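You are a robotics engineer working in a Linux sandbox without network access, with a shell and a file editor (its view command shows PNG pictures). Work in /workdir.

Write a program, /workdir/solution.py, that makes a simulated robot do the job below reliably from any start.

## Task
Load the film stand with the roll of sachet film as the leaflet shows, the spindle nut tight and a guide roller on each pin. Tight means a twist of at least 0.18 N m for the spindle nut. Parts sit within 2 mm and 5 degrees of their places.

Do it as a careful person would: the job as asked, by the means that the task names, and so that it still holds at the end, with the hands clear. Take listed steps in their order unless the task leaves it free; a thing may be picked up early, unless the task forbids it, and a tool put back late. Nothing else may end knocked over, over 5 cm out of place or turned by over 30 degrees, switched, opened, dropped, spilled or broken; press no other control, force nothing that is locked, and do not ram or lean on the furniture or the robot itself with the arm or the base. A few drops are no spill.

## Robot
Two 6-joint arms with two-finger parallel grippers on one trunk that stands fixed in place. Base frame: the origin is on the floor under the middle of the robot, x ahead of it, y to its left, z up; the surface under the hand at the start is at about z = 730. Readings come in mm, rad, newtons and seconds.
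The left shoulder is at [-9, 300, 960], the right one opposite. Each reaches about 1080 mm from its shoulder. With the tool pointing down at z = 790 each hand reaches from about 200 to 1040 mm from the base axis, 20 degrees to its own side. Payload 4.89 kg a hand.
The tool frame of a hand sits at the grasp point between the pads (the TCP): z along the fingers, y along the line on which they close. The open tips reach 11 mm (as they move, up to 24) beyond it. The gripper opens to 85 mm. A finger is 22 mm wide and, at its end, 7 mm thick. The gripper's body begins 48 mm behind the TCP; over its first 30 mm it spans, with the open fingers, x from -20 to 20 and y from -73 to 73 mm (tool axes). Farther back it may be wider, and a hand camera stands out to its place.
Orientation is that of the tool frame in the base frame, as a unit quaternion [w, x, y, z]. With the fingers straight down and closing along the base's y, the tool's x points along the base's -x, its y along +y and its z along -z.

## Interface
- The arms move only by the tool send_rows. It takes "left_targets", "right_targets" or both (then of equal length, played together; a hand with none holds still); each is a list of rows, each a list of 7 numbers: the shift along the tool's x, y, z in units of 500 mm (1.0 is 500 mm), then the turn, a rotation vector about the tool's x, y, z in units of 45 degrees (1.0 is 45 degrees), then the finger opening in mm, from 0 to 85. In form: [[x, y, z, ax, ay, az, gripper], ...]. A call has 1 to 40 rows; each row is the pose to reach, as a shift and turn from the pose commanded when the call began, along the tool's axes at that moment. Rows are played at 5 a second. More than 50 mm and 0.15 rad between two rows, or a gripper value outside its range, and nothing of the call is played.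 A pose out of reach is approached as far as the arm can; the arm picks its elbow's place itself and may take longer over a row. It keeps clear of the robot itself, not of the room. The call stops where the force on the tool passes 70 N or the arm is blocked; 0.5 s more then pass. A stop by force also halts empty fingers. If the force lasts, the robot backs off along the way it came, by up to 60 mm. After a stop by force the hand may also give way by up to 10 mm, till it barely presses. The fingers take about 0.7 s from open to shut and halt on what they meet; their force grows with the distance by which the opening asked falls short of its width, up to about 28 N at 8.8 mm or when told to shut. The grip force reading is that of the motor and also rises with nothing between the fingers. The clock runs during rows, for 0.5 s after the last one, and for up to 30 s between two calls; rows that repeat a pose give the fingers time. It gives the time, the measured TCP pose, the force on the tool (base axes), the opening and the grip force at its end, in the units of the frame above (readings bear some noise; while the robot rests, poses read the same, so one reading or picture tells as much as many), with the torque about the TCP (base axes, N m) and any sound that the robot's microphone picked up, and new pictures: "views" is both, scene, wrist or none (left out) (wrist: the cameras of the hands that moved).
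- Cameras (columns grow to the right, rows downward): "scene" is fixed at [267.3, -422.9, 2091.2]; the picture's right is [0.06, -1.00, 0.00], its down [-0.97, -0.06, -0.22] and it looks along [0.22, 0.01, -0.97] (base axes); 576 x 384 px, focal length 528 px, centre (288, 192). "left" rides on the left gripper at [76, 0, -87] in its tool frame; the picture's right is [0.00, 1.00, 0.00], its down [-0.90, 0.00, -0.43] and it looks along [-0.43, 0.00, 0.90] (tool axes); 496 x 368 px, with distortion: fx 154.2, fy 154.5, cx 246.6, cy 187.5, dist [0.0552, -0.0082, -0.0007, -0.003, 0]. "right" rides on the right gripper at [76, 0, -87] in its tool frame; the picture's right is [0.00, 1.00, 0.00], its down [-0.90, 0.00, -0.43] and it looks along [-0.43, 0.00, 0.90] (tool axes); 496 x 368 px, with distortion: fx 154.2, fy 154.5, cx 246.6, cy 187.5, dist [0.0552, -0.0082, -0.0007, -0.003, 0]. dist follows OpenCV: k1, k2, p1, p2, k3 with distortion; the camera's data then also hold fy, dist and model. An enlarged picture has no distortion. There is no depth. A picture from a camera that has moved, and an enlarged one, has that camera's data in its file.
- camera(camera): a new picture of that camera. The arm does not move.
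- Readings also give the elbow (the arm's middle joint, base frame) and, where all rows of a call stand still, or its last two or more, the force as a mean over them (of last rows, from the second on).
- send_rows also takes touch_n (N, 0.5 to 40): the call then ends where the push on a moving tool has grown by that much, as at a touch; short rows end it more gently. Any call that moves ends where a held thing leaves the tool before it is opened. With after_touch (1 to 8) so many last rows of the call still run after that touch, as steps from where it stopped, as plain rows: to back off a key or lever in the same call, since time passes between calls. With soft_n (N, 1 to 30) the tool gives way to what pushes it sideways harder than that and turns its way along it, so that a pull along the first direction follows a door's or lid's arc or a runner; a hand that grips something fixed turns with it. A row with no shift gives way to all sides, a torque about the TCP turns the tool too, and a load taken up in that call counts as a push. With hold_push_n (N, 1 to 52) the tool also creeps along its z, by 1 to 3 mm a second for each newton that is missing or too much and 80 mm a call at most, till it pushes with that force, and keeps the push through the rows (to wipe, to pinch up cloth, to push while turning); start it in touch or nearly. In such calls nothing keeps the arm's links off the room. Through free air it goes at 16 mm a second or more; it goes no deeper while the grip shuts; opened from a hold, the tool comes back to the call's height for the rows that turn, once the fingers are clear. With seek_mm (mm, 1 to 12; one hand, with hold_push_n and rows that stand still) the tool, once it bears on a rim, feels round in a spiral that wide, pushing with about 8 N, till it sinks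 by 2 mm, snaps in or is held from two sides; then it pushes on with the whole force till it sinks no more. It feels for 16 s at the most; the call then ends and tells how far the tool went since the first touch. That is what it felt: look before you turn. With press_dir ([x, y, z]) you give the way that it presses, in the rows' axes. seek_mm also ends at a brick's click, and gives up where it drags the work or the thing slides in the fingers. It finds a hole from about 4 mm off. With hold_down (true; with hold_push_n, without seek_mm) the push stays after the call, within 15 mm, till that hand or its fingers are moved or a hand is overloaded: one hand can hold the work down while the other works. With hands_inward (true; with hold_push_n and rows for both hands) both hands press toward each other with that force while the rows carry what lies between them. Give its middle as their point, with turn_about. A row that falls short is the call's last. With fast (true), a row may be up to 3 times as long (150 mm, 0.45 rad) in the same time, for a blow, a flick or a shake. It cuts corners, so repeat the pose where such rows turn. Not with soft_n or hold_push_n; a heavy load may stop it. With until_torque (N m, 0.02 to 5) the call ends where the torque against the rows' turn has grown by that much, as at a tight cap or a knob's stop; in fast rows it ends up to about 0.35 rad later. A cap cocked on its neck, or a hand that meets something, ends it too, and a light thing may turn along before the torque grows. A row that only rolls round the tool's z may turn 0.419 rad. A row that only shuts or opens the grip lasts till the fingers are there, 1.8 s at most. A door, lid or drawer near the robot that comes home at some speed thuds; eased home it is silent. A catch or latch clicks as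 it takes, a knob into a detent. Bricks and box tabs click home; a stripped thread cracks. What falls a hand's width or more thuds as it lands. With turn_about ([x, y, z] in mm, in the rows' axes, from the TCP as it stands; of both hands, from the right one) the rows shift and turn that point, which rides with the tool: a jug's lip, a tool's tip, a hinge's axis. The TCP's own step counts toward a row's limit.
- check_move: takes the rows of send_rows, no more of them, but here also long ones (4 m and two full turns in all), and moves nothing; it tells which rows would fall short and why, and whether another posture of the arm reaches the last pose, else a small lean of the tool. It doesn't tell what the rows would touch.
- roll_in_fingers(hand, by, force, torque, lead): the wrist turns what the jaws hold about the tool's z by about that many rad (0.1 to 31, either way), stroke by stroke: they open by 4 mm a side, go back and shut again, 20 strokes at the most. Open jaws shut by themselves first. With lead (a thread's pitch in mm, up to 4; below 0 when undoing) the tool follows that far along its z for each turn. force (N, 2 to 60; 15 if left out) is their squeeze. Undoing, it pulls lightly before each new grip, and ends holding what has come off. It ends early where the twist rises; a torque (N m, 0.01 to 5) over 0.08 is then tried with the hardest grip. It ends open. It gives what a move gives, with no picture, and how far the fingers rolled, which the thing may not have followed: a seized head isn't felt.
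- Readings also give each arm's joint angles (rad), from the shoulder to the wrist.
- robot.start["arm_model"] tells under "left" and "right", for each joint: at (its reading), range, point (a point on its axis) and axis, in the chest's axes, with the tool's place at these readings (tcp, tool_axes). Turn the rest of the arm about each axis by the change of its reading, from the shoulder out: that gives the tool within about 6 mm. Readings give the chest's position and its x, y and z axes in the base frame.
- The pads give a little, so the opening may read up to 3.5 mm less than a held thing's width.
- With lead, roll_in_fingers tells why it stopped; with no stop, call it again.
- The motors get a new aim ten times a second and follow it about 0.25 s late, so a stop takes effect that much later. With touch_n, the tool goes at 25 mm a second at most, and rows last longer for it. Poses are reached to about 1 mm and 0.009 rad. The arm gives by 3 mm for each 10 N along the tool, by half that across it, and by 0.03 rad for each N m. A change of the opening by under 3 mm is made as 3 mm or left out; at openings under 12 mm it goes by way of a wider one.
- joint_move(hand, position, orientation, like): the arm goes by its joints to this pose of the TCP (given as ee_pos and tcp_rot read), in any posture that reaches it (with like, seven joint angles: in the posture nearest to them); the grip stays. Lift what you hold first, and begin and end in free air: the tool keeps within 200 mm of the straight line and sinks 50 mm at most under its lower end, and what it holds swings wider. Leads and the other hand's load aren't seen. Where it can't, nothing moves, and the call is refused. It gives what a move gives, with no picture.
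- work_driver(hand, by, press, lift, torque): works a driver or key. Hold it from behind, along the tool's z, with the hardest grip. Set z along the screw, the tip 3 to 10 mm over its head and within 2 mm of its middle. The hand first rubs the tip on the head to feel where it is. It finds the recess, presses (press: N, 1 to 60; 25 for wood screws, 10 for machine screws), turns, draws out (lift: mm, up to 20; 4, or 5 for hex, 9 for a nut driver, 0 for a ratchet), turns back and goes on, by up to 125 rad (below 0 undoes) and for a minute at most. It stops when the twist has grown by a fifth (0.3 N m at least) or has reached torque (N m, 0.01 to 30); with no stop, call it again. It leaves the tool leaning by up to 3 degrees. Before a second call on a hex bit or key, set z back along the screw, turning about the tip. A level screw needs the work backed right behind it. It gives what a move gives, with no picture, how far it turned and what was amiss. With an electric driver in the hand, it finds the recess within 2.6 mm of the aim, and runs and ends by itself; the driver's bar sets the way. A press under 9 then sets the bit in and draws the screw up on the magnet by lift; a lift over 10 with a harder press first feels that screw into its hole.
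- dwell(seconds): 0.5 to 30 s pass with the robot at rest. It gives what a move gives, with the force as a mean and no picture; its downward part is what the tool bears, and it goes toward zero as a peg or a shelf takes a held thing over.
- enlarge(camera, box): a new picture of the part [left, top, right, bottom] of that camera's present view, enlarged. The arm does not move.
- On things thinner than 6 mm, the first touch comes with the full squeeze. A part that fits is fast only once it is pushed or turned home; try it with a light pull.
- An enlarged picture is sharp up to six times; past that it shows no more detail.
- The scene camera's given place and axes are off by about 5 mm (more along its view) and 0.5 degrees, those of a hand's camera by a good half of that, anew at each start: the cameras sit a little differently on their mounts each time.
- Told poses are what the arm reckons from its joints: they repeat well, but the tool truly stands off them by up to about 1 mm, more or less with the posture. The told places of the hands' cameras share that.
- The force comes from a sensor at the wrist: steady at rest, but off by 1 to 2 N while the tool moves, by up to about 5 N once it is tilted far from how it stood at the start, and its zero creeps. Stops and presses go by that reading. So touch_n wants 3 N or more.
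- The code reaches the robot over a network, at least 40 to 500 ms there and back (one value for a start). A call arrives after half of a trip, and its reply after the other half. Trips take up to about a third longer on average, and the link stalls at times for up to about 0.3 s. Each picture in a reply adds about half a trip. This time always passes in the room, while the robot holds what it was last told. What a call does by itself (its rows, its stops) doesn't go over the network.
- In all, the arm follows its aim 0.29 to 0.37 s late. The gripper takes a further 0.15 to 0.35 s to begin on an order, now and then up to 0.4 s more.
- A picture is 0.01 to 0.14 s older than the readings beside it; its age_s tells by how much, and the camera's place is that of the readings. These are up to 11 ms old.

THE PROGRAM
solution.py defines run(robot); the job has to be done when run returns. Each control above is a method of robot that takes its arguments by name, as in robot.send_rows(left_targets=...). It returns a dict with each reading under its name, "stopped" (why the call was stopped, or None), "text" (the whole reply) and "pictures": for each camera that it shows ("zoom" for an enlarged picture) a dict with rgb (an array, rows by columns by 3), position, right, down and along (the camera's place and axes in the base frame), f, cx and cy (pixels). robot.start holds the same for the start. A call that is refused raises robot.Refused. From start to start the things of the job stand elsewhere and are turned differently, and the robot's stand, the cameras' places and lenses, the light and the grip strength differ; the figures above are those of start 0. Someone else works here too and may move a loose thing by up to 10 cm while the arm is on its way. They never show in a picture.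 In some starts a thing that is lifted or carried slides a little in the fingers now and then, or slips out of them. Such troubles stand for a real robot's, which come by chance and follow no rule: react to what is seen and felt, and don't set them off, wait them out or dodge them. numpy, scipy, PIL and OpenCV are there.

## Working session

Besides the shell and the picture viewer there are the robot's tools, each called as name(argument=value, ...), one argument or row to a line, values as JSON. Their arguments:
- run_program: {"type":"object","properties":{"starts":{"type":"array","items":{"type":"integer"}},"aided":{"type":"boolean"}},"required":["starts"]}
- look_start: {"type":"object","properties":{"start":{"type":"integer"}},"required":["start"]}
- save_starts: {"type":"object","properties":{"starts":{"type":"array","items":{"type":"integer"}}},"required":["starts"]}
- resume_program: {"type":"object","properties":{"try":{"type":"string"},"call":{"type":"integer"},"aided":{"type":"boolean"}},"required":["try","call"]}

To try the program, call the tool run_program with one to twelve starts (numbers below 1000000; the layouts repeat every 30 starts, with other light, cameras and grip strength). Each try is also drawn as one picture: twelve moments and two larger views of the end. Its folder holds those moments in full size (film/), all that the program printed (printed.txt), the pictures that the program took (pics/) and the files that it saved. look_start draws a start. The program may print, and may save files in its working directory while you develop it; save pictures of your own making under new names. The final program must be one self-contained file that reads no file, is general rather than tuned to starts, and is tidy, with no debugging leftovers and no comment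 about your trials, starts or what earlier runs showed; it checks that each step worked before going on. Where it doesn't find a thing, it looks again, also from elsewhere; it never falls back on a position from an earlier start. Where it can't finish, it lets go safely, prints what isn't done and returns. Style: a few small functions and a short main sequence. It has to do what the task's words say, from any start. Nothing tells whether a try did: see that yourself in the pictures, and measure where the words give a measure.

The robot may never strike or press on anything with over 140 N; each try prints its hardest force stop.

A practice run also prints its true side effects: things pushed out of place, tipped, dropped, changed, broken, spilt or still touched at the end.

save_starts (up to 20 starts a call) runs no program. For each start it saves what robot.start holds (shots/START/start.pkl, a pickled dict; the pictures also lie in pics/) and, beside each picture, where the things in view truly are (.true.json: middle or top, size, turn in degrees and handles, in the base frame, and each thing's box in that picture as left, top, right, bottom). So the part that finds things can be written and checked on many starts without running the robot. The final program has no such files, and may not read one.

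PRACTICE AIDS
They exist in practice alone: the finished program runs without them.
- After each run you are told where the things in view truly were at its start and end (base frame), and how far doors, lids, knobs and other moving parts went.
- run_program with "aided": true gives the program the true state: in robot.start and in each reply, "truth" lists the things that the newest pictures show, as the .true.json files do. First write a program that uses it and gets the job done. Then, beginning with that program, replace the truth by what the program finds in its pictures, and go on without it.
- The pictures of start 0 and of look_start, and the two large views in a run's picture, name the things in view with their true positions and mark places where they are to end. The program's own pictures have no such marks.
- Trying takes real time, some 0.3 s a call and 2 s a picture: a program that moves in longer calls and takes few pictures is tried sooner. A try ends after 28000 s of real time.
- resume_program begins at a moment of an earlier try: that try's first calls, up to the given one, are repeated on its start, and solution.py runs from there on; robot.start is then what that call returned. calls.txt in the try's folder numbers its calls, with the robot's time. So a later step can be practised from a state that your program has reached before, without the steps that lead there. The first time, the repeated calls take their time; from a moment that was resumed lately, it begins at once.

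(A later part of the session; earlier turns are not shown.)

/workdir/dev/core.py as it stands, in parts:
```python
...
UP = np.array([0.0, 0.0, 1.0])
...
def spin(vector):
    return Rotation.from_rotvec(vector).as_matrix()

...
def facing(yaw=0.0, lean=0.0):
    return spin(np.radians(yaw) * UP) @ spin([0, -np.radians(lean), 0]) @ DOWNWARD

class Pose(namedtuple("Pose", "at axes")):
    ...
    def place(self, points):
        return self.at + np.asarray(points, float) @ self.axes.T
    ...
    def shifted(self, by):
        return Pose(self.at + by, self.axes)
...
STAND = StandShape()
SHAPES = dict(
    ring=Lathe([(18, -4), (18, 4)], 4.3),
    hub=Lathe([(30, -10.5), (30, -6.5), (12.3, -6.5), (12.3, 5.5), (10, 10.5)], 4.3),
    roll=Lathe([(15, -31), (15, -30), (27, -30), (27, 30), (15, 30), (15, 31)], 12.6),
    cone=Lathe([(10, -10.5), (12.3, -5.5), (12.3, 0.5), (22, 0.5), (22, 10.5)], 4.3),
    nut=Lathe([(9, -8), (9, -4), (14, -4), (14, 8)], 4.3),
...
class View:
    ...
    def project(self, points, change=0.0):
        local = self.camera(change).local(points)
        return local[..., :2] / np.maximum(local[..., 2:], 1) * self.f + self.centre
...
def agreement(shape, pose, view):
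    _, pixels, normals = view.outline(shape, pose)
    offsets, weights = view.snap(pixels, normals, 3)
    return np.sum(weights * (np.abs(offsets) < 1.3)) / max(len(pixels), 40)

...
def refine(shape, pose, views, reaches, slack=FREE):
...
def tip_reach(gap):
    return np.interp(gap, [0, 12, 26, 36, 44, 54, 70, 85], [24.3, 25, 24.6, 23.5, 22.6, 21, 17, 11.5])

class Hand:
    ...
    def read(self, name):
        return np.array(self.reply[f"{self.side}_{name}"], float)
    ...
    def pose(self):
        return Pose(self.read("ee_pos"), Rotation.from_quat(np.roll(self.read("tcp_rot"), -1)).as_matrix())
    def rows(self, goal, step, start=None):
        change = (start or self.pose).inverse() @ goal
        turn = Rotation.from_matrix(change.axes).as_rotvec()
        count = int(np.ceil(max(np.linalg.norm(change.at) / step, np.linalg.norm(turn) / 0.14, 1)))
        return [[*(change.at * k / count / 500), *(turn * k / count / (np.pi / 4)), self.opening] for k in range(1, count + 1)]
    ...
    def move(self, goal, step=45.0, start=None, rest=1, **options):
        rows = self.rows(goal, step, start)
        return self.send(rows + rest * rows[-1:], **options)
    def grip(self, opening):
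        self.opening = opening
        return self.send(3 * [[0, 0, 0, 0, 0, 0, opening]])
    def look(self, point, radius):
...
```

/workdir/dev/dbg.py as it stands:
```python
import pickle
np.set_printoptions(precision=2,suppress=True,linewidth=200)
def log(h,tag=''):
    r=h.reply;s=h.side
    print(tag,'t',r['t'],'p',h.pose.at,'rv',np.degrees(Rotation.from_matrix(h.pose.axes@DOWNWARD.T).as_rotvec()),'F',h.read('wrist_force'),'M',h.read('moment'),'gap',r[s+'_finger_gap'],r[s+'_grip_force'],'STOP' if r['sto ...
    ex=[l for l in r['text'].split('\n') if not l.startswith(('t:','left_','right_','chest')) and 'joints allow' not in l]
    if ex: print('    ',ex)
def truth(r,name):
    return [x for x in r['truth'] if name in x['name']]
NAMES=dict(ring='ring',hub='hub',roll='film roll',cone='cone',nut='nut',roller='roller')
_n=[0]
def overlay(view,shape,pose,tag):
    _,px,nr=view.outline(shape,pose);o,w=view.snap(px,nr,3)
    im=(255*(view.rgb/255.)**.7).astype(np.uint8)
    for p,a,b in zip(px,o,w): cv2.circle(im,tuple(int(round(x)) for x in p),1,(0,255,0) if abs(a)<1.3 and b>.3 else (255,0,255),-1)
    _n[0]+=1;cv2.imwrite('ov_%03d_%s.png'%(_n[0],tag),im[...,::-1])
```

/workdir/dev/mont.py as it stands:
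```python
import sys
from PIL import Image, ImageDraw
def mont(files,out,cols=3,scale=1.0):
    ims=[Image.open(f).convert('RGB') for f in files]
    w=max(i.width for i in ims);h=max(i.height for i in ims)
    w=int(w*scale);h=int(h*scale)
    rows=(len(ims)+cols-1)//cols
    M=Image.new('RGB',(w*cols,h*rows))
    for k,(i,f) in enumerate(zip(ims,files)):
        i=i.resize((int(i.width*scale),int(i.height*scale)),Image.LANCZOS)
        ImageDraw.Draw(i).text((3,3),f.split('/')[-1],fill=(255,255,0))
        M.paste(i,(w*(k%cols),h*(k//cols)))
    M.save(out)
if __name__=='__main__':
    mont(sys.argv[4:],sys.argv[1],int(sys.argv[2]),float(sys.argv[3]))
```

View /workdir/dev/m.png

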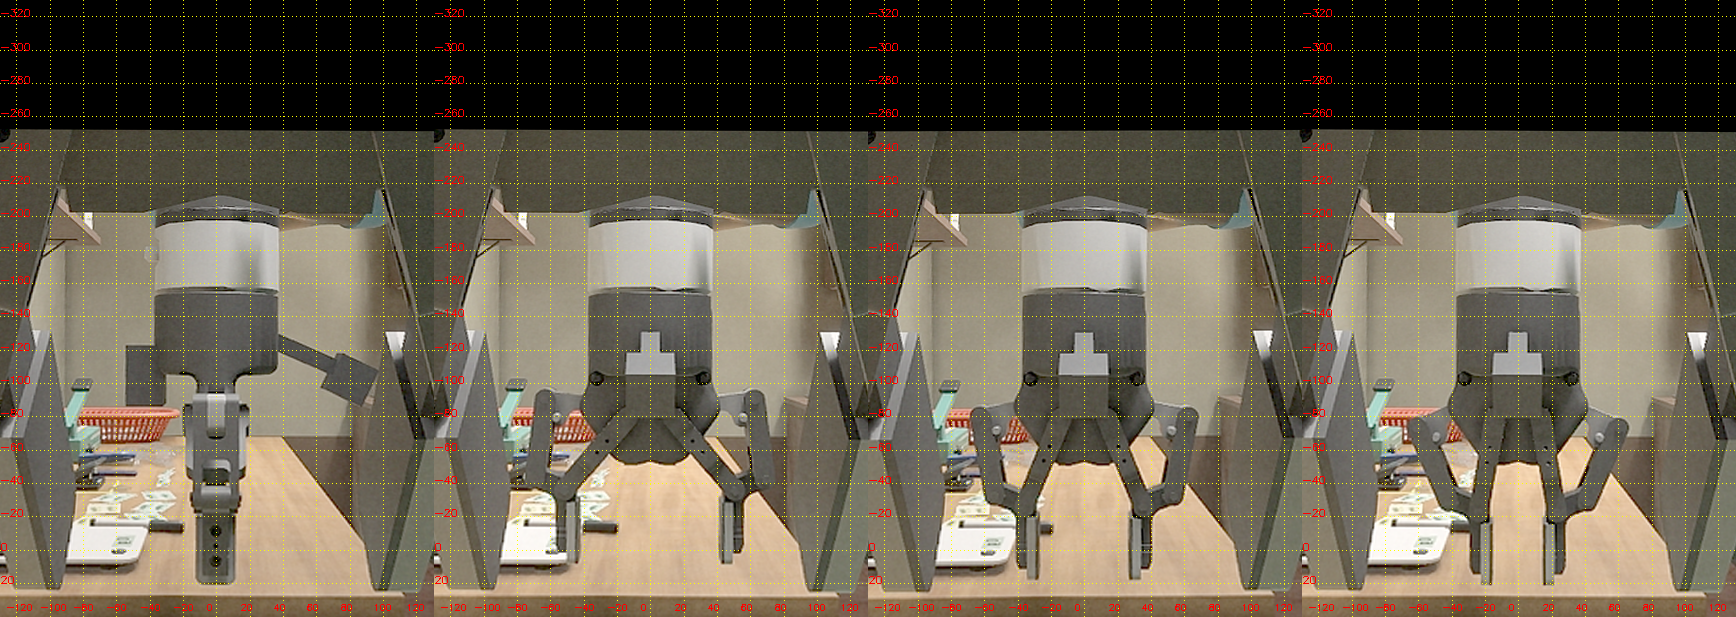

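```bash
cd /workdir; cat >> dev/core.py <<'E'

def onto_plane(view, pixels, height):
    camera = view.camera()
    rays = np.concatenate([(pixels - view.centre) / view.f, np.ones_like(pixels[..., :1])], axis=-1) @ camera.axes.T
    return camera.at + rays * (height - camera.at[2]) / np.minimum(rays[..., 2:], -0.05)

def spot_stand(view, height=754.0):
    """The stand, as the blue rectangle of the plate's size that has wood around it; None if there is none."""
    light = np.log(cv2.GaussianBlur(view.rgb.astype(np.float32), (0, 0), 0.8) + 5)
    blueness = light[..., 2] - light[..., 0]
    found = []
    for level in (-0.1, 0.0, 0.1, 0.2):
        mask = ((blueness > level) & (light[..., 2] - light[..., 1] > level / 2)).astype(np.uint8)
        mask = cv2.morphologyEx(mask, cv2.MORPH_OPEN, np.ones((3, 3), np.uint8))
        for contour in cv2.findContours(mask, cv2.RETR_EXTERNAL, cv2.CHAIN_APPROX_NONE)[0]:
            rim = onto_plane(view, contour[:, 0].astype(float), height)[:, :2].astype(np.float32)
            middle, sides, yaw = cv2.minAreaRect(rim)
            yaw = (yaw + 90 * (sides[0] > sides[1]) + 90) % 180 - 90
            error = np.abs(np.sort(sides) - [100, 190]).max()
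            if error < 25 and cv2.contourArea(rim) > 0.7 * 100 * 190:
                plate = Pose(np.array([*middle, height]), spin(np.radians(yaw) * UP))
                around = [(x, y, 0) for x in (-66, 66) for y in range(-110, 111, 10)]
                u, v = np.clip(view.project(plate.place(around)), 0, view.size - 1).astype(int).T
                if np.median(blueness[v, u]) < -0.25:
                    found.append((error, plate @ Pose(np.array([0, 35.0, 0]), np.eye(3))))
    return min(found, key=lambda item: item[0])[1] if found else None
E
cat > dev/t5.py <<'E'
exec(open('dev/core.py').read()+open('dev/dbg.py').read())
import json
planes=[];pegs=[]
for s in range(30):
    d=pickle.load(open(f'shots/{s}/start.pkl','rb'));v=View(d['pictures']['scene'])
    T=[t for c in ('scene','left','right') for t in json.load(open(f'shots/{s}/pics/000_{c}.true.json'))['things']]
    B=[t['centre'] for t in T if 'stand base' in t['name']];Lf=[t for t in T if 'leaflet' in t['name']]
    st=spot_stand(v)
    print(s,None if st is None else (st.at[:2]-(np.array(B[0][:2])+[0,35] if B else 0),round(np.degrees(np.arctan2(st.axes[1,0],st.axes[0,0])),1)),[(np.array(l['centre'])-B[0],l['size'],l['yaw']) for l in Lf[:1] if B],end=' | ')
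    if st is not None and s<12:
        g=np.stack(np.meshgrid(np.arange(500,-560,-2.),np.arange(260,-300,-2.)),-1)[...,::-1]
        P=st.place(np.concatenate([g,np.full_like(g[...,:1],-10)],-1))
        pegs.append(cv2.remap(v.rgb,v.project(P).astype(np.float32),None,cv2.INTER_LINEAR))
cv2.imwrite('dev/m.png',np.vstack([np.hstack(pegs[i:i+3]) for i in (0,3,6)])[...,::-1])
print()
# shelf front edge: pixels read off the start pictures
for s,uv in [(0,(300,42)),(13,(354,15)),(17,(300,26)),(16,(100,38)),(7,(200,32)),(14,(150,12))]:
    v=View(pickle.load(open(f'shots/{s}/start.pkl','rb'))['pictures']['scene'])
    print(s,[onto_plane(v,np.array(uv,float),h)[0].round() for h in (1100,1200,1300,1400,1500)])
E
python3 dev/t5.py
```

```text
0 None [] | 1 (array([-4.04, -6.29]), np.float64(0.1)) [] | 2 (array([ 4.2 , -8.04]), np.float64(0.6)) [] | 3 (array([-11.44,   4.18]), np.float64(-0.3)) [] | 4 (array([ 639.11, -434.19]), np.float64(-0.0)) [] | 5 (array([-8.78,  4.48]), np.float64(0.7)) [] | 6 (array([ -5.27, -10.01]), np.float64(-0.1)) [] | 7 (array([-6.84, 11.73]), np.float64(0.1)) [] | 8 (array([ 636.77, -377.31]), np.float64(0.7)) [] | 9 (array([-3.07, -9.98]), np.float64(0.3)) [] | 10 (array([2.17, 1.51]), np.float64(0.1)) [] | 11 (array([-0.48, 11.08]), np.float64(0.9)) [] | 12 (array([ 7.94, -4.73]), np.float64(0.8)) [] | 13 (array([-5.02, 10.39]), np.float64(0.2)) [] | 14 (array([-12.26,   9.16]), np.float64(-0.5)) [] | 15 (array([-9.96,  1.88]), np.float64(-0.4)) [] | 16 None [] | 17 (array([-7.82, -0.47]), np.float64(0.1)) [] | 18 (array([-0.76, -6.27]), np.float64(0.6)) [] | 19 (array([-0.02,  1.62]), np.float64(-0.0)) [] | 20 None [] | 21 (array([1.12, 3.14]), np.float64(-0.4)) [] | 22 (array([10.37,  3.8 ]), np.float64(-0.4)) [] | 23 (array([ 2.28, -7.06]),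 np.float64(0.3)) [] | 24 (array([-6.77, -2.38]), np.float64(0.4)) [] | 25 (array([ 686.76, -484.53]), np.float64(-0.1)) [] | 26 (array([-0.02, -2.17]), np.float64(0.3)) [] | 27 (array([-0.15, -6.84]), np.float64(0.0)) [] | 28 (array([-6.57, -6.25]), np.float64(0.4)) [] | 29 (array([-6.22,  9.01]), np.float64(-0.3)) [] | 
0 [np.float64(809.0), np.float64(755.0), np.float64(700.0), np.float64(645.0), np.float64(591.0)]
13 [np.float64(805.0), np.float64(744.0), np.float64(683.0), np.float64(623.0), np.float64(562.0)]
17 [np.float64(843.0), np.float64(772.0), np.float64(701.0), np.float64(630.0), np.float64(559.0)]
16 [np.float64(865.0), np.float64(785.0), np.float64(706.0), np.float64(626.0), np.float64(547.0)]
7 [np.float64(855.0), np.float64(784.0), np.float64(713.0), np.float64(642.0), np.float64(571.0)]
14 [np.float64(892.0), np.float64(795.0), np.float64(698.0), np.float64(601.0), np.float64(504.0)]
```

View /workdir/dev/m.png

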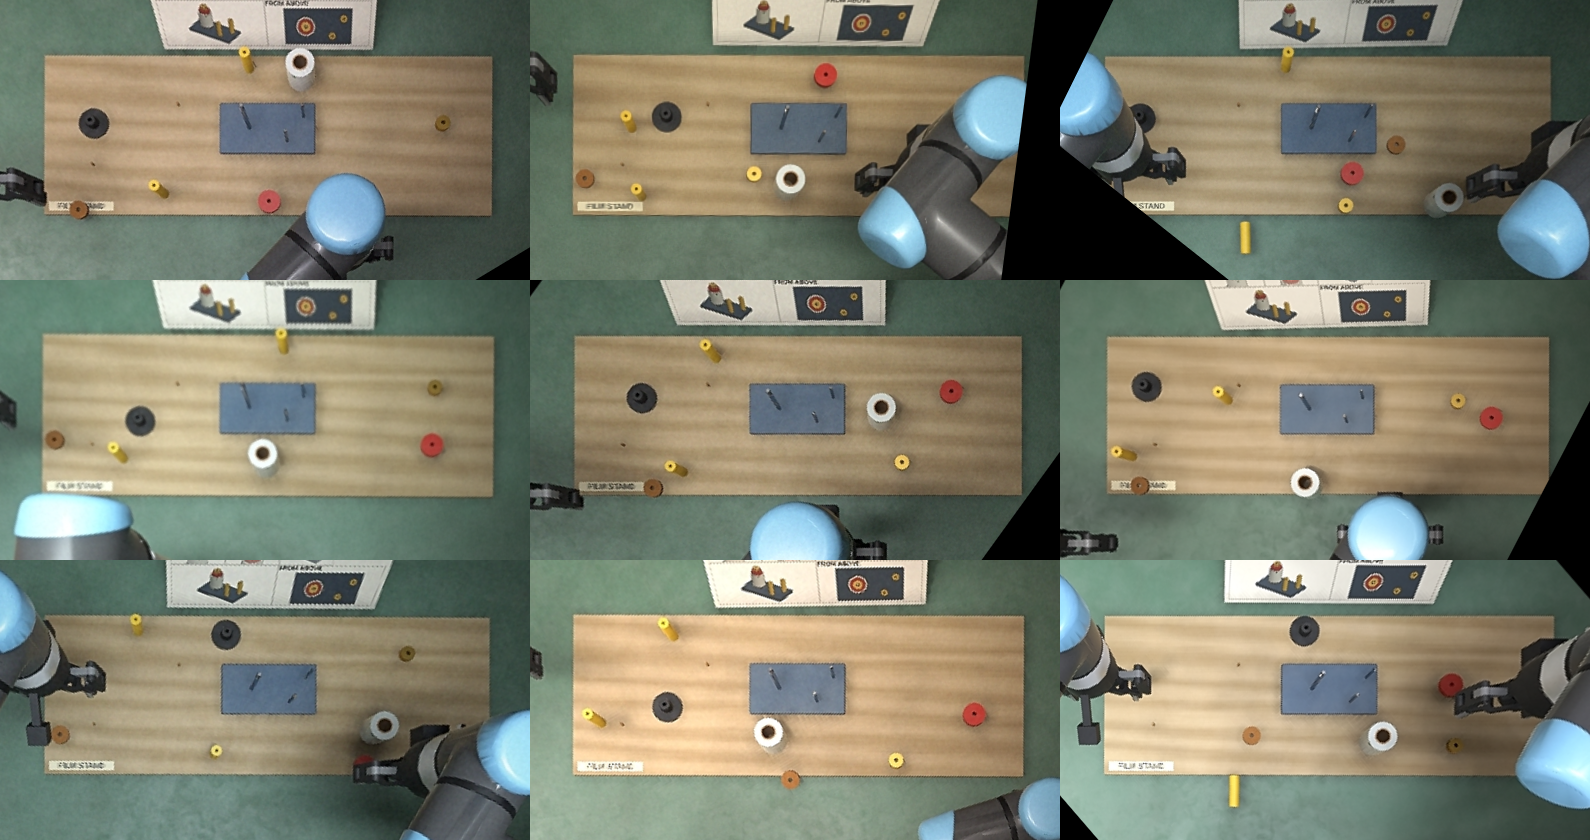

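```bash
cd /workdir; sed -i 's/mask = ((blueness > level) & (light\[..., 2\] - light\[..., 1\] > level \/ 2)).astype(np.uint8)/mask = (blueness > level).astype(np.uint8)/; s/for level in (-0.1, 0.0, 0.1, 0.2):/for level in (-0.2, -0.1, 0.0, 0.1, 0.2):/' dev/core.py; cat > dev/e7.py <<'E'
def run(robot):
    left,hand=Hand(robot,'left'),Hand(robot,'right')
    left.move(Pose(np.array([400,350,1100.]),facing()))
    out=[]
    for p in [(560,-400,950),(560,-400,1130),(480,-400,1230)]:
        hand.move(Pose(np.array(p,float),facing(0,60)));log(hand)
        v=View(robot.enlarge(camera='right',box=[0,0,496,368])['pictures']['zoom'])
        out.append((v.told.at,v.told.axes,v.f,v.centre))
    pickle.dump(out,open('e7.pkl','wb'))
E
cat dev/core.py dev/dbg.py dev/e7.py > solution.py
```

```text
(no output)
```

run_program(
  starts=[0],
)

```text
start 0: the program ran to its end; ended at 11 s after 9 calls; force stops 0; side effects: none; picture: runs/013_start0/film.png
truly, at the start (base frame, mm): cork brake ring middle [495.0, -167.0, 744.0], turned 96.0 degrees; flanged hub middle [688.0, -134.0, 750.0], turned -106.0 degrees; film roll middle [566.0, -657.0, 771.0], turned 176.0 degrees; clamping cone middle [662.0, -699.0, 750.0], turned 70.0 degrees; guide roller middle [743.0, -278.0, 771.0], turned 5.0 degrees; guide roller middle [558.0, -225.0, 771.0], turned -74.0 degrees; spindle nut middle [732.0, -504.0, 748.0], turned -53.0 degrees; film stand base middle [635.0, -410.0, 798.0], turned -90.0 degrees; film stand work board middle [625.0, -410.0, 741.0], turned -90.0 degrees
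truly, at the end (base frame, mm): cork brake ring middle [495.0, -167.0, 744.0], turned 96.0 degrees; flanged hub middle [688.0, -134.0, 750.0], turned -106.0 degrees; film roll middle [566.0, -657.0, 771.0], turned 176.0 degrees; clamping cone middle [662.0, -699.0, 750.0], turned 70.0 degrees; guide roller middle [743.0, -278.0, 771.0], turned 5.0 degrees; guide roller middle [558.0, -225.0, 771.0], turned -74.0 degrees; spindle nut middle [732.0, -504.0, 748.0], turned -53.0 degrees; kitchen scale tare button middle [564.0, 395.0, 779.0], slid to -0.0 (shut 0.0, open 2.0); kitchen scale middle [650.0, 450.0, 769.0], turned -90.0 degrees
truly, parts that move: kitchen scale tare button slides from 0 (shut) to 2 (open) mm: -0 at the start, -0 to -0 on the way, -0 at the end
 t 6.2 p [ 560.  -399.7  949.9] rv [  0.   -59.9    0.12] F [-1.8  3.2  0. ] M [-0.17 -0.05 -0.31] gap 85.3 0.1 
 t 8.5 p [ 558.9 -400.7 1130.6] rv [  0.   -59.9    0.12] F [-1.2  3.2 -0.6] M [-0.17 -0.08 -0.34] gap 85.3 0.1 
 t 10.4 p [ 480.2 -399.5 1229.4] rv [  0.   -60.26   0.12] F [-1.3  3.1 -0.9] M [-0.14 -0.14 -0.33] gap 85.3 0.0
```

```bash
cd /workdir; R=$(ls -d runs/* | tail -1); python3 dev/mont.py dev/m.png 3 1 $R/pics/*zoom.png
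```

```text
(no output)
```

View /workdir/dev/m.png

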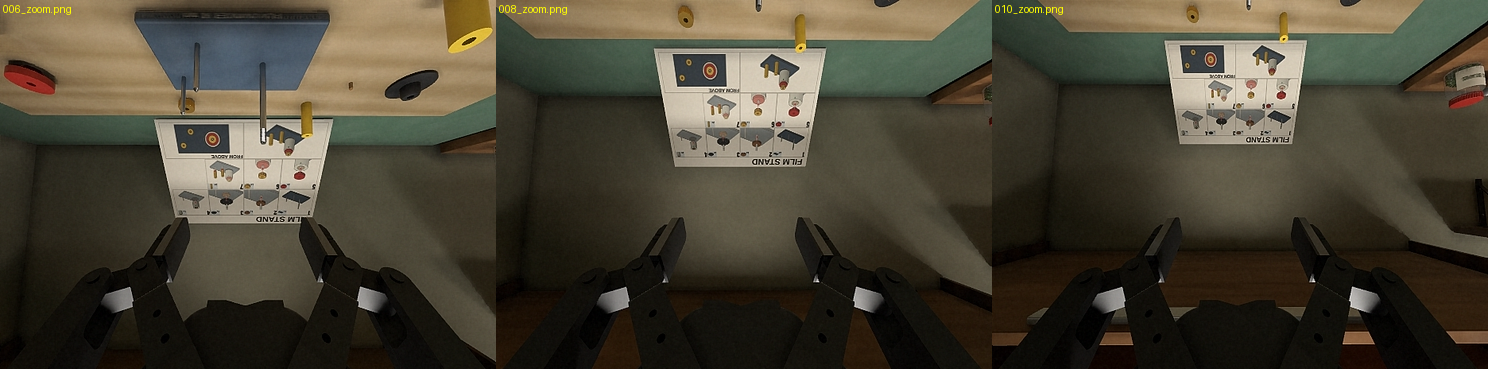

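```bash
cd /workdir; python3 - <<'E'
import pickle,numpy as np
D=pickle.load(open('runs/013_start0/e7.pkl','rb'))
def ray(k,v):
    C,M,f,c=D[k];d=M@np.array([0,(v-c[1])/f,1]);return C[[0,2]],d[[0,2]]
def tri(a,b):
    t=np.linalg.solve(np.c_[a[1],-b[1]],b[0]-a[0]);return (a[0]+t[0]*a[1]).round()
print([(d[0].round(),d[2]) for d in D])
print('wall foot',tri(ray(0,144),ray(2,83)))
print('shelf back',tri(ray(1,288),ray(2,250)))
print('leaflet top',tri(ray(0,223),ray(2,143)),'leaflet foot',tri(ray(0,119),ray(2,41)))
for v in (308,324,333,345):
    C,d=ray(2,v);print(v,[(z,round(C[0]+(z-C[1])*d[0]/d[1])) for z in (1380,1400,1420,1440,1460,1480)])
E
```

```text
[(array([ 446., -400.,  929.]), 163.7), (array([ 446., -401., 1109.]), 163.7), (array([ 367., -400., 1208.]), 163.7)]
wall foot [1002.  736.]
shelf back [1030. 1409.]
leaflet top [ 961. 1001.] leaflet foot [822. 737.]
308 [(1380, 640), (1400, 672), (1420, 704), (1440, 735), (1460, 767), (1480, 799)]
324 [(1380, 607), (1400, 635), (1420, 663), (1440, 691), (1460, 718), (1480, 746)]
333 [(1380, 592), (1400, 618), (1420, 644), (1440, 670), (1460, 696), (1480, 722)]
345 [(1380, 574), (1400, 598), (1420, 623), (1440, 647), (1460, 671), (1480, 695)]
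```

```bash
cd /workdir; cat > dev/e8.py <<'E'
def reachable(hand,goal):
    return 'fall short' not in hand.robot.check_move(right_targets=np.array(hand.rows(goal,1000)).tolist())['text']
def peer(hand,point,radius=190):
    for lean in (0,12,24,-15):
        R=facing(0,lean);g=Pose(point-R@[26,0,250],R)
        if reachable(hand,g): break
    hand.move(g)
    return hand.look(point,radius)
def pack(v): return dict(position=v.told.at,right=v.told.axes[:,0],down=v.told.axes[:,1],along=v.told.axes[:,2],f=v.f,cx=v.centre[0]+.5,cy=v.centre[1]+.5,rgb=v.rgb)
def calibrate(hand,stand):
    top=stand.place(STAND.TIPS[0]);views=[]
    for yaw,q in [(-70,(20,0,60)),(70,(20,0,60)),(0,(30,-60,45)),(0,(0,0,45))]:
        R=facing(yaw);hand.move(Pose(top-R@q,R))
        views+=[hand.look(stand.place([0,-35,10]),110),hand.look(stand.place([0,0,85]),10)]
    D['cal']=[pack(v) for v in views];D['guess']=tuple(stand)
    hand.grip(0);hand.move(Pose(top+15*UP,facing()),3,touch_n=4);D['force']=hand.read('grip_force')
    z=hand.pose.at[2]-tip_reach(0);D['z']=z
    hand.move(hand.pose.shifted(40*UP));hand.grip(85)
    stand=stand.shifted((z-top[2])*UP)
    slack=np.array([3,3,0,0,0,.02,3,3,3,.005,.005,.005])
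    stand=refine(STAND,stand,views[::2],[16,12,9,6],slack)
    for v in views: v.fix=views[0].fix
    stand=refine(STAND,stand,views,[8,6,4,3,2,2],slack)
    hand.fix=views[0].fix
    print('stand',stand.at,'fix',hand.fix[:3],'min agr %.2f'%min([agreement(STAND,stand,v) for v in views]),'grip',D['force'])
    return stand
D={}
def run(robot):
    left,hand=Hand(robot,'left'),Hand(robot,'right')
    left.move(Pose(np.array([400,350,1100.]),facing()))
    stand=spot_stand(View(robot.start['pictures']['scene']))
    if stand is None:
        print('scene no');stand=Pose(np.array([700,-400,754.]),np.eye(3))
    stand=spot_stand(peer(hand,stand.place([0,-35,-14])))
    stand=calibrate(hand,stand)
    D.update(stand=tuple(stand),fix=hand.fix,shots=[])
    def keep(tag,v,r=None):
        D['shots'].append((tag,pack(v),r))
    allt={}
    for y in (265,-35,-335):
        v=peer(hand,stand.place([-30,y,-14]));keep('survey',v,hand.reply['truth'])
    T=robot.camera(camera='right')['truth']+robot.start['truth']+[t for s in D['shots'] for t in s[2]]
    done=[]
    for t in T:
        if t['name'].split()[-1] in SHAPES and not any(np.linalg.norm(np.subtract(t['centre'],c))<3 for c in done):
            done.append(t['centre'])
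    odd=[t for t in T if t['name'].split()[-1] in SHAPES and (t['tilt'] or t['centre'][0]<stand.at[0]-150)]
    pick=[t['centre'] for t in odd[:1]]+[done[i] for i in np.random.permutation(len(done))[:2]]
    for c in pick:
        v=peer(hand,np.array([c[0],c[1],740.]),150);r=robot.camera(camera='right')['truth'];keep('wide',v,r)
        keep('zoom',hand.look(np.array(c,float),50),r)
    pickle.dump(D,open('e8.pkl','wb'))
E
cat dev/core.py dev/dbg.py dev/e8.py > solution.py
```

```text
(no output)
```

run_program(
  starts=[30,33,38,41,52,55],
  aided=true,
)

```text
start 30: the program ran to its end; ended at 55 s after 42 calls; force stops 0; side effects: none; picture: runs/014_start30/film.png
truly, at the start (base frame, mm): cork brake ring middle [495.0, -167.0, 744.0], turned 96.0 degrees; flanged hub middle [688.0, -134.0, 750.0], turned -106.0 degrees; film roll middle [566.0, -657.0, 771.0], turned 176.0 degrees; clamping cone middle [662.0, -699.0, 750.0], turned 70.0 degrees; guide roller middle [743.0, -278.0, 771.0], turned 5.0 degrees; guide roller middle [558.0, -225.0, 771.0], turned -74.0 degrees; spindle nut middle [732.0, -504.0, 748.0], turned -53.0 degrees; film stand base middle [635.0, -410.0, 798.0], turned -90.0 degrees; film stand work board middle [625.0, -410.0, 741.0], turned -90.0 degrees
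truly, at the end (base frame, mm): cork brake ring middle [495.0, -167.0, 744.0], turned 96.0 degrees; flanged hub middle [688.0, -134.0, 750.0], turned -106.0 degrees; film roll middle [566.0, -657.0, 771.0], turned 176.0 degrees; clamping cone middle [662.0, -699.0, 750.0], turned 70.0 degrees; guide roller middle [743.0, -278.0, 771.0], turned 5.0 degrees; guide roller middle [558.0, -225.0, 771.0], turned -74.0 degrees; spindle nut middle [732.0, -504.0, 748.0], turned -53.0 degrees; kitchen scale tare button middle [564.0, 395.0, 779.0], slid to -0.0 (shut 0.0, open 2.0); film stand leaflet middle [907.0, -398.0, 863.0], turned -90.0 degrees; film stand base middle [635.0, -410.0, 798.0], turned -90.0 degrees; film stand work board middle [625.0, -410.0, 741.0], turned -90.0 degrees; kitchen scale middle [650.0, 450.0, 769.0], turned -90.0 degrees
truly, parts that move: kitchen scale tare button slides from 0 (shut) to 2 (open) mm: -0 at the start, -0 to -0 on the way, -0 at the end
stand [ 634.92 -375.27  753.5 ] fix [ 0.85 -5.38  8.39] min agr 0.48 grip 20.1

start 33: the program ran to its end; ended at 46 s after 47 calls; force stops 0; side effects: none; picture: runs/014_start33/film.png
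truly, at the start (base frame, mm): cork brake ring middle [604.0, -546.0, 744.0], turned 56.0 degrees; flanged hub middle [658.0, -33.0, 750.0], turned -147.0 degrees; film roll middle [485.0, -629.0, 771.0], turned -137.0 degrees; clamping cone middle [543.0, -455.0, 750.0], turned -76.0 degrees; guide roller middle [761.0, -325.0, 771.0], turned 128.0 degrees; guide roller middle [417.0, -244.0, 740.0], turned 91.0 degrees; spindle nut middle [480.0, -443.0, 748.0], turned -71.0 degrees; film stand base middle [635.0, -410.0, 798.0], turned -90.0 degrees; film stand work board middle [625.0, -410.0, 741.0], turned -90.0 degrees
truly, at the end (base frame, mm): cork brake ring middle [604.0, -546.0, 744.0], turned 56.0 degrees; flanged hub middle [658.0, -33.0, 750.0], turned -147.0 degrees; film roll middle [485.0, -629.0, 771.0], turned -137.0 degrees; clamping cone middle [543.0, -455.0, 750.0], turned -76.0 degrees; guide roller middle [761.0, -325.0, 771.0], turned 128.0 degrees; guide roller middle [417.0, -244.0, 740.0], turned 91.0 degrees; spindle nut middle [480.0, -443.0, 748.0], turned -71.0 degrees; film stand base middle [635.0, -410.0, 798.0], turned -90.0 degrees; film stand work board middle [625.0, -410.0, 741.0], turned -90.0 degrees; kitchen scale tare button middle [564.0, 395.0, 779.0], slid to -0.0 (shut 0.0, open 2.0); kitchen scale middle [650.0, 450.0, 769.0], turned -90.0 degrees; film stand leaflet middle [903.0, -441.0, 863.0], turned -89.0 degrees
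truly, parts that move: kitchen scale tare button slides from 0 (shut) to 2 (open) mm: -0 at the start, -0 to -0 on the way, -0 at the end
stand [ 635.19 -375.32  753.3 ] fix [ 0.91 -2.66 -0.75] min agr 0.66 grip 33.0

start 38: the program ran to its end; ended at 41 s after 47 calls; force stops 0; side effects: none; picture: runs/014_start38/film.png
truly, at the start (base frame, mm): cork brake ring middle [457.0, -396.0, 741.0], turned -154.0 degrees; flanged hub middle [600.0, -150.0, 750.0], turned 150.0 degrees; film roll middle [535.0, -362.0, 771.0], turned -66.0 degrees; clamping cone middle [583.0, -759.0, 750.0], turned 60.0 degrees; guide roller middle [742.0, -161.0, 771.0], turned 6.0 degrees; guide roller middle [569.0, -17.0, 771.0], turned 41.0 degrees; spindle nut middle [493.0, -606.0, 748.0], turned 41.0 degrees; film stand base middle [635.0, -410.0, 798.0], turned -90.0 degrees; film stand work board middle [625.0, -410.0, 741.0], turned -90.0 degrees
truly, at the end (base frame, mm): cork brake ring middle [457.0, -396.0, 741.0], turned -154.0 degrees; flanged hub middle [600.0, -150.0, 750.0], turned 150.0 degrees; film roll middle [535.0, -362.0, 771.0], turned -66.0 degrees; clamping cone middle [583.0, -759.0, 750.0], turned 60.0 degrees; guide roller middle [742.0, -161.0, 771.0], turned 6.0 degrees; guide roller middle [569.0, -17.0, 771.0], turned 41.0 degrees; spindle nut middle [493.0, -606.0, 748.0], turned 41.0 degrees; kitchen scale tare button middle [564.0, 395.0, 779.0], slid to -0.0 (shut 0.0, open 2.0); kitchen scale middle [650.0, 450.0, 769.0], turned -90.0 degrees
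truly, parts that move: kitchen scale tare button slides from 0 (shut) to 2 (open) mm: -0 at the start, -0 to -0 on the way, -0 at the end
stand [ 635.36 -374.91  753.4 ] fix [-1.44 -0.5   1.04] min agr 0.49 grip 27.6

start 41: the program ran to its end; ended at 53 s after 49 calls; force stops 0; side effects: none; picture: runs/014_start41/film.png
truly, at the start (base frame, mm): cork brake ring middle [790.0, -189.0, 744.0], turned 1.0 degrees; flanged hub middle [919.0, -182.0, 750.0], turned 91.0 degrees; film roll middle [733.0, -398.0, 771.0], turned 64.0 degrees; clamping cone middle [934.0, -740.0, 750.0], turned 33.0 degrees; guide roller middle [873.0, -83.0, 771.0], turned 101.0 degrees; guide roller middle [808.0, -246.0, 771.0], turned 126.0 degrees; spindle nut middle [764.0, -470.0, 748.0], turned 42.0 degrees
truly, at the end (base frame, mm): cork brake ring middle [790.0, -189.0, 744.0], turned 1.0 degrees; flanged hub middle [919.0, -182.0, 750.0], turned 91.0 degrees; film roll middle [733.0, -398.0, 771.0], turned 63.0 degrees; clamping cone middle [934.0, -740.0, 750.0], turned 33.0 degrees; guide roller middle [873.0, -83.0, 771.0], turned 101.0 degrees; guide roller middle [808.0, -246.0, 771.0], turned 126.0 degrees; spindle nut middle [764.0, -470.0, 748.0], turned 42.0 degrees; film stand base middle [885.0, -460.0, 798.0], turned -90.0 degrees; film stand work board middle [875.0, -460.0, 741.0], turned -90.0 degrees; film stand leaflet middle [1147.0, -460.0, 863.0], turned -90.0 degrees
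stand [ 884.9  -424.85  752.9 ] fix [-0.14 -0.    5.61] min agr 0.31 grip 29.6

start 52: the program ran to its end; ended at 41 s after 47 calls; force stops 0; side effects: none; picture: runs/014_start52/film.png
truly, at the start (base frame, mm): cork brake ring middle [553.0, -413.0, 744.0], turned 2.0 degrees; flanged hub middle [745.0, -253.0, 750.0], turned 122.0 degrees; film roll middle [537.0, -591.0, 771.0], turned -168.0 degrees; clamping cone middle [752.0, -555.0, 750.0], turned 16.0 degrees; guide roller middle [693.0, -16.0, 771.0], turned -21.0 degrees; guide roller middle [557.0, -223.0, 771.0], turned -83.0 degrees; spindle nut middle [456.0, -464.0, 742.0], turned -65.0 degrees; film stand base middle [635.0, -360.0, 798.0], turned -90.0 degrees; film stand work board middle [625.0, -360.0, 741.0], turned -90.0 degrees
truly, at the end (base frame, mm): cork brake ring middle [553.0, -413.0, 744.0], turned 2.0 degrees; flanged hub middle [745.0, -253.0, 750.0], turned 122.0 degrees; film roll middle [537.0, -591.0, 771.0], turned -168.0 degrees; clamping cone middle [752.0, -555.0, 750.0], turned 16.0 degrees; guide roller middle [693.0, -16.0, 771.0], turned -21.0 degrees; guide roller middle [557.0, -223.0, 771.0], turned -83.0 degrees; spindle nut middle [456.0, -464.0, 742.0], turned -65.0 degrees; film stand base middle [635.0, -360.0, 798.0], turned -90.0 degrees; film stand work board middle [625.0, -360.0, 741.0], turned -90.0 degrees; film stand leaflet middle [897.0, -360.0, 863.0], turned -90.0 degrees; kitchen scale middle [650.0, 500.0, 769.0], turned -90.0 degrees
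stand [ 634.82 -324.77  753.6 ] fix [-1.34 -2.64  6.36] min agr 0.51 grip 25.7

start 55: the program ran to its end; ended at 46 s after 47 calls; force stops 0; side effects: none; picture: runs/014_start55/film.png
truly, at the start (base frame, mm): cork brake ring middle [594.0, -670.0, 744.0], turned 99.0 degrees; flanged hub middle [783.0, -350.0, 750.0], turned -163.0 degrees; film roll middle [500.0, -653.0, 768.0], turned -167.0 degrees; clamping cone middle [653.0, -850.0, 750.0], turned -55.0 degrees; guide roller middle [766.0, -214.0, 771.0], turned 23.0 degrees; guide roller middle [607.0, -213.0, 771.0], turned -172.0 degrees; spindle nut middle [811.0, -608.0, 748.0], turned 81.0 degrees; kitchen scale tare button middle [614.0, 295.0, 779.0], slid to -0.0 (shut 0.0, open 2.0); kitchen scale middle [700.0, 350.0, 769.0], turned -90.0 degrees
truly, at the end (base frame, mm): cork brake ring middle [594.0, -670.0, 744.0], turned 99.0 degrees; flanged hub middle [783.0, -350.0, 750.0], turned -163.0 degrees; film roll middle [500.0, -653.0, 768.0], turned -167.0 degrees; clamping cone middle [653.0, -850.0, 750.0], turned -55.0 degrees; guide roller middle [766.0, -214.0, 771.0], turned 23.0 degrees; guide roller middle [607.0, -213.0, 771.0], turned -172.0 degrees; spindle nut middle [811.0, -608.0, 748.0], turned 81.0 degrees; film stand base middle [685.0, -510.0, 798.0], turned -90.0 degrees; film stand work board middle [675.0, -510.0, 741.0], turned -90.0 degrees; kitchen scale tare button middle [614.0, 295.0, 779.0], slid to -0.0 (shut 0.0, open 2.0); kitchen scale middle [700.0, 350.0, 769.0], turned -90.0 degrees
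truly, parts that move: kitchen scale tare button slides from 0 (shut) to 2 (open) mm: -0 at the start, -0 to -0 on the way, -0 at the end
stand [ 685.58 -475.5   753.8 ] fix [ 2.41 -0.93  6.27] min agr 0.65 grip 21.8
```

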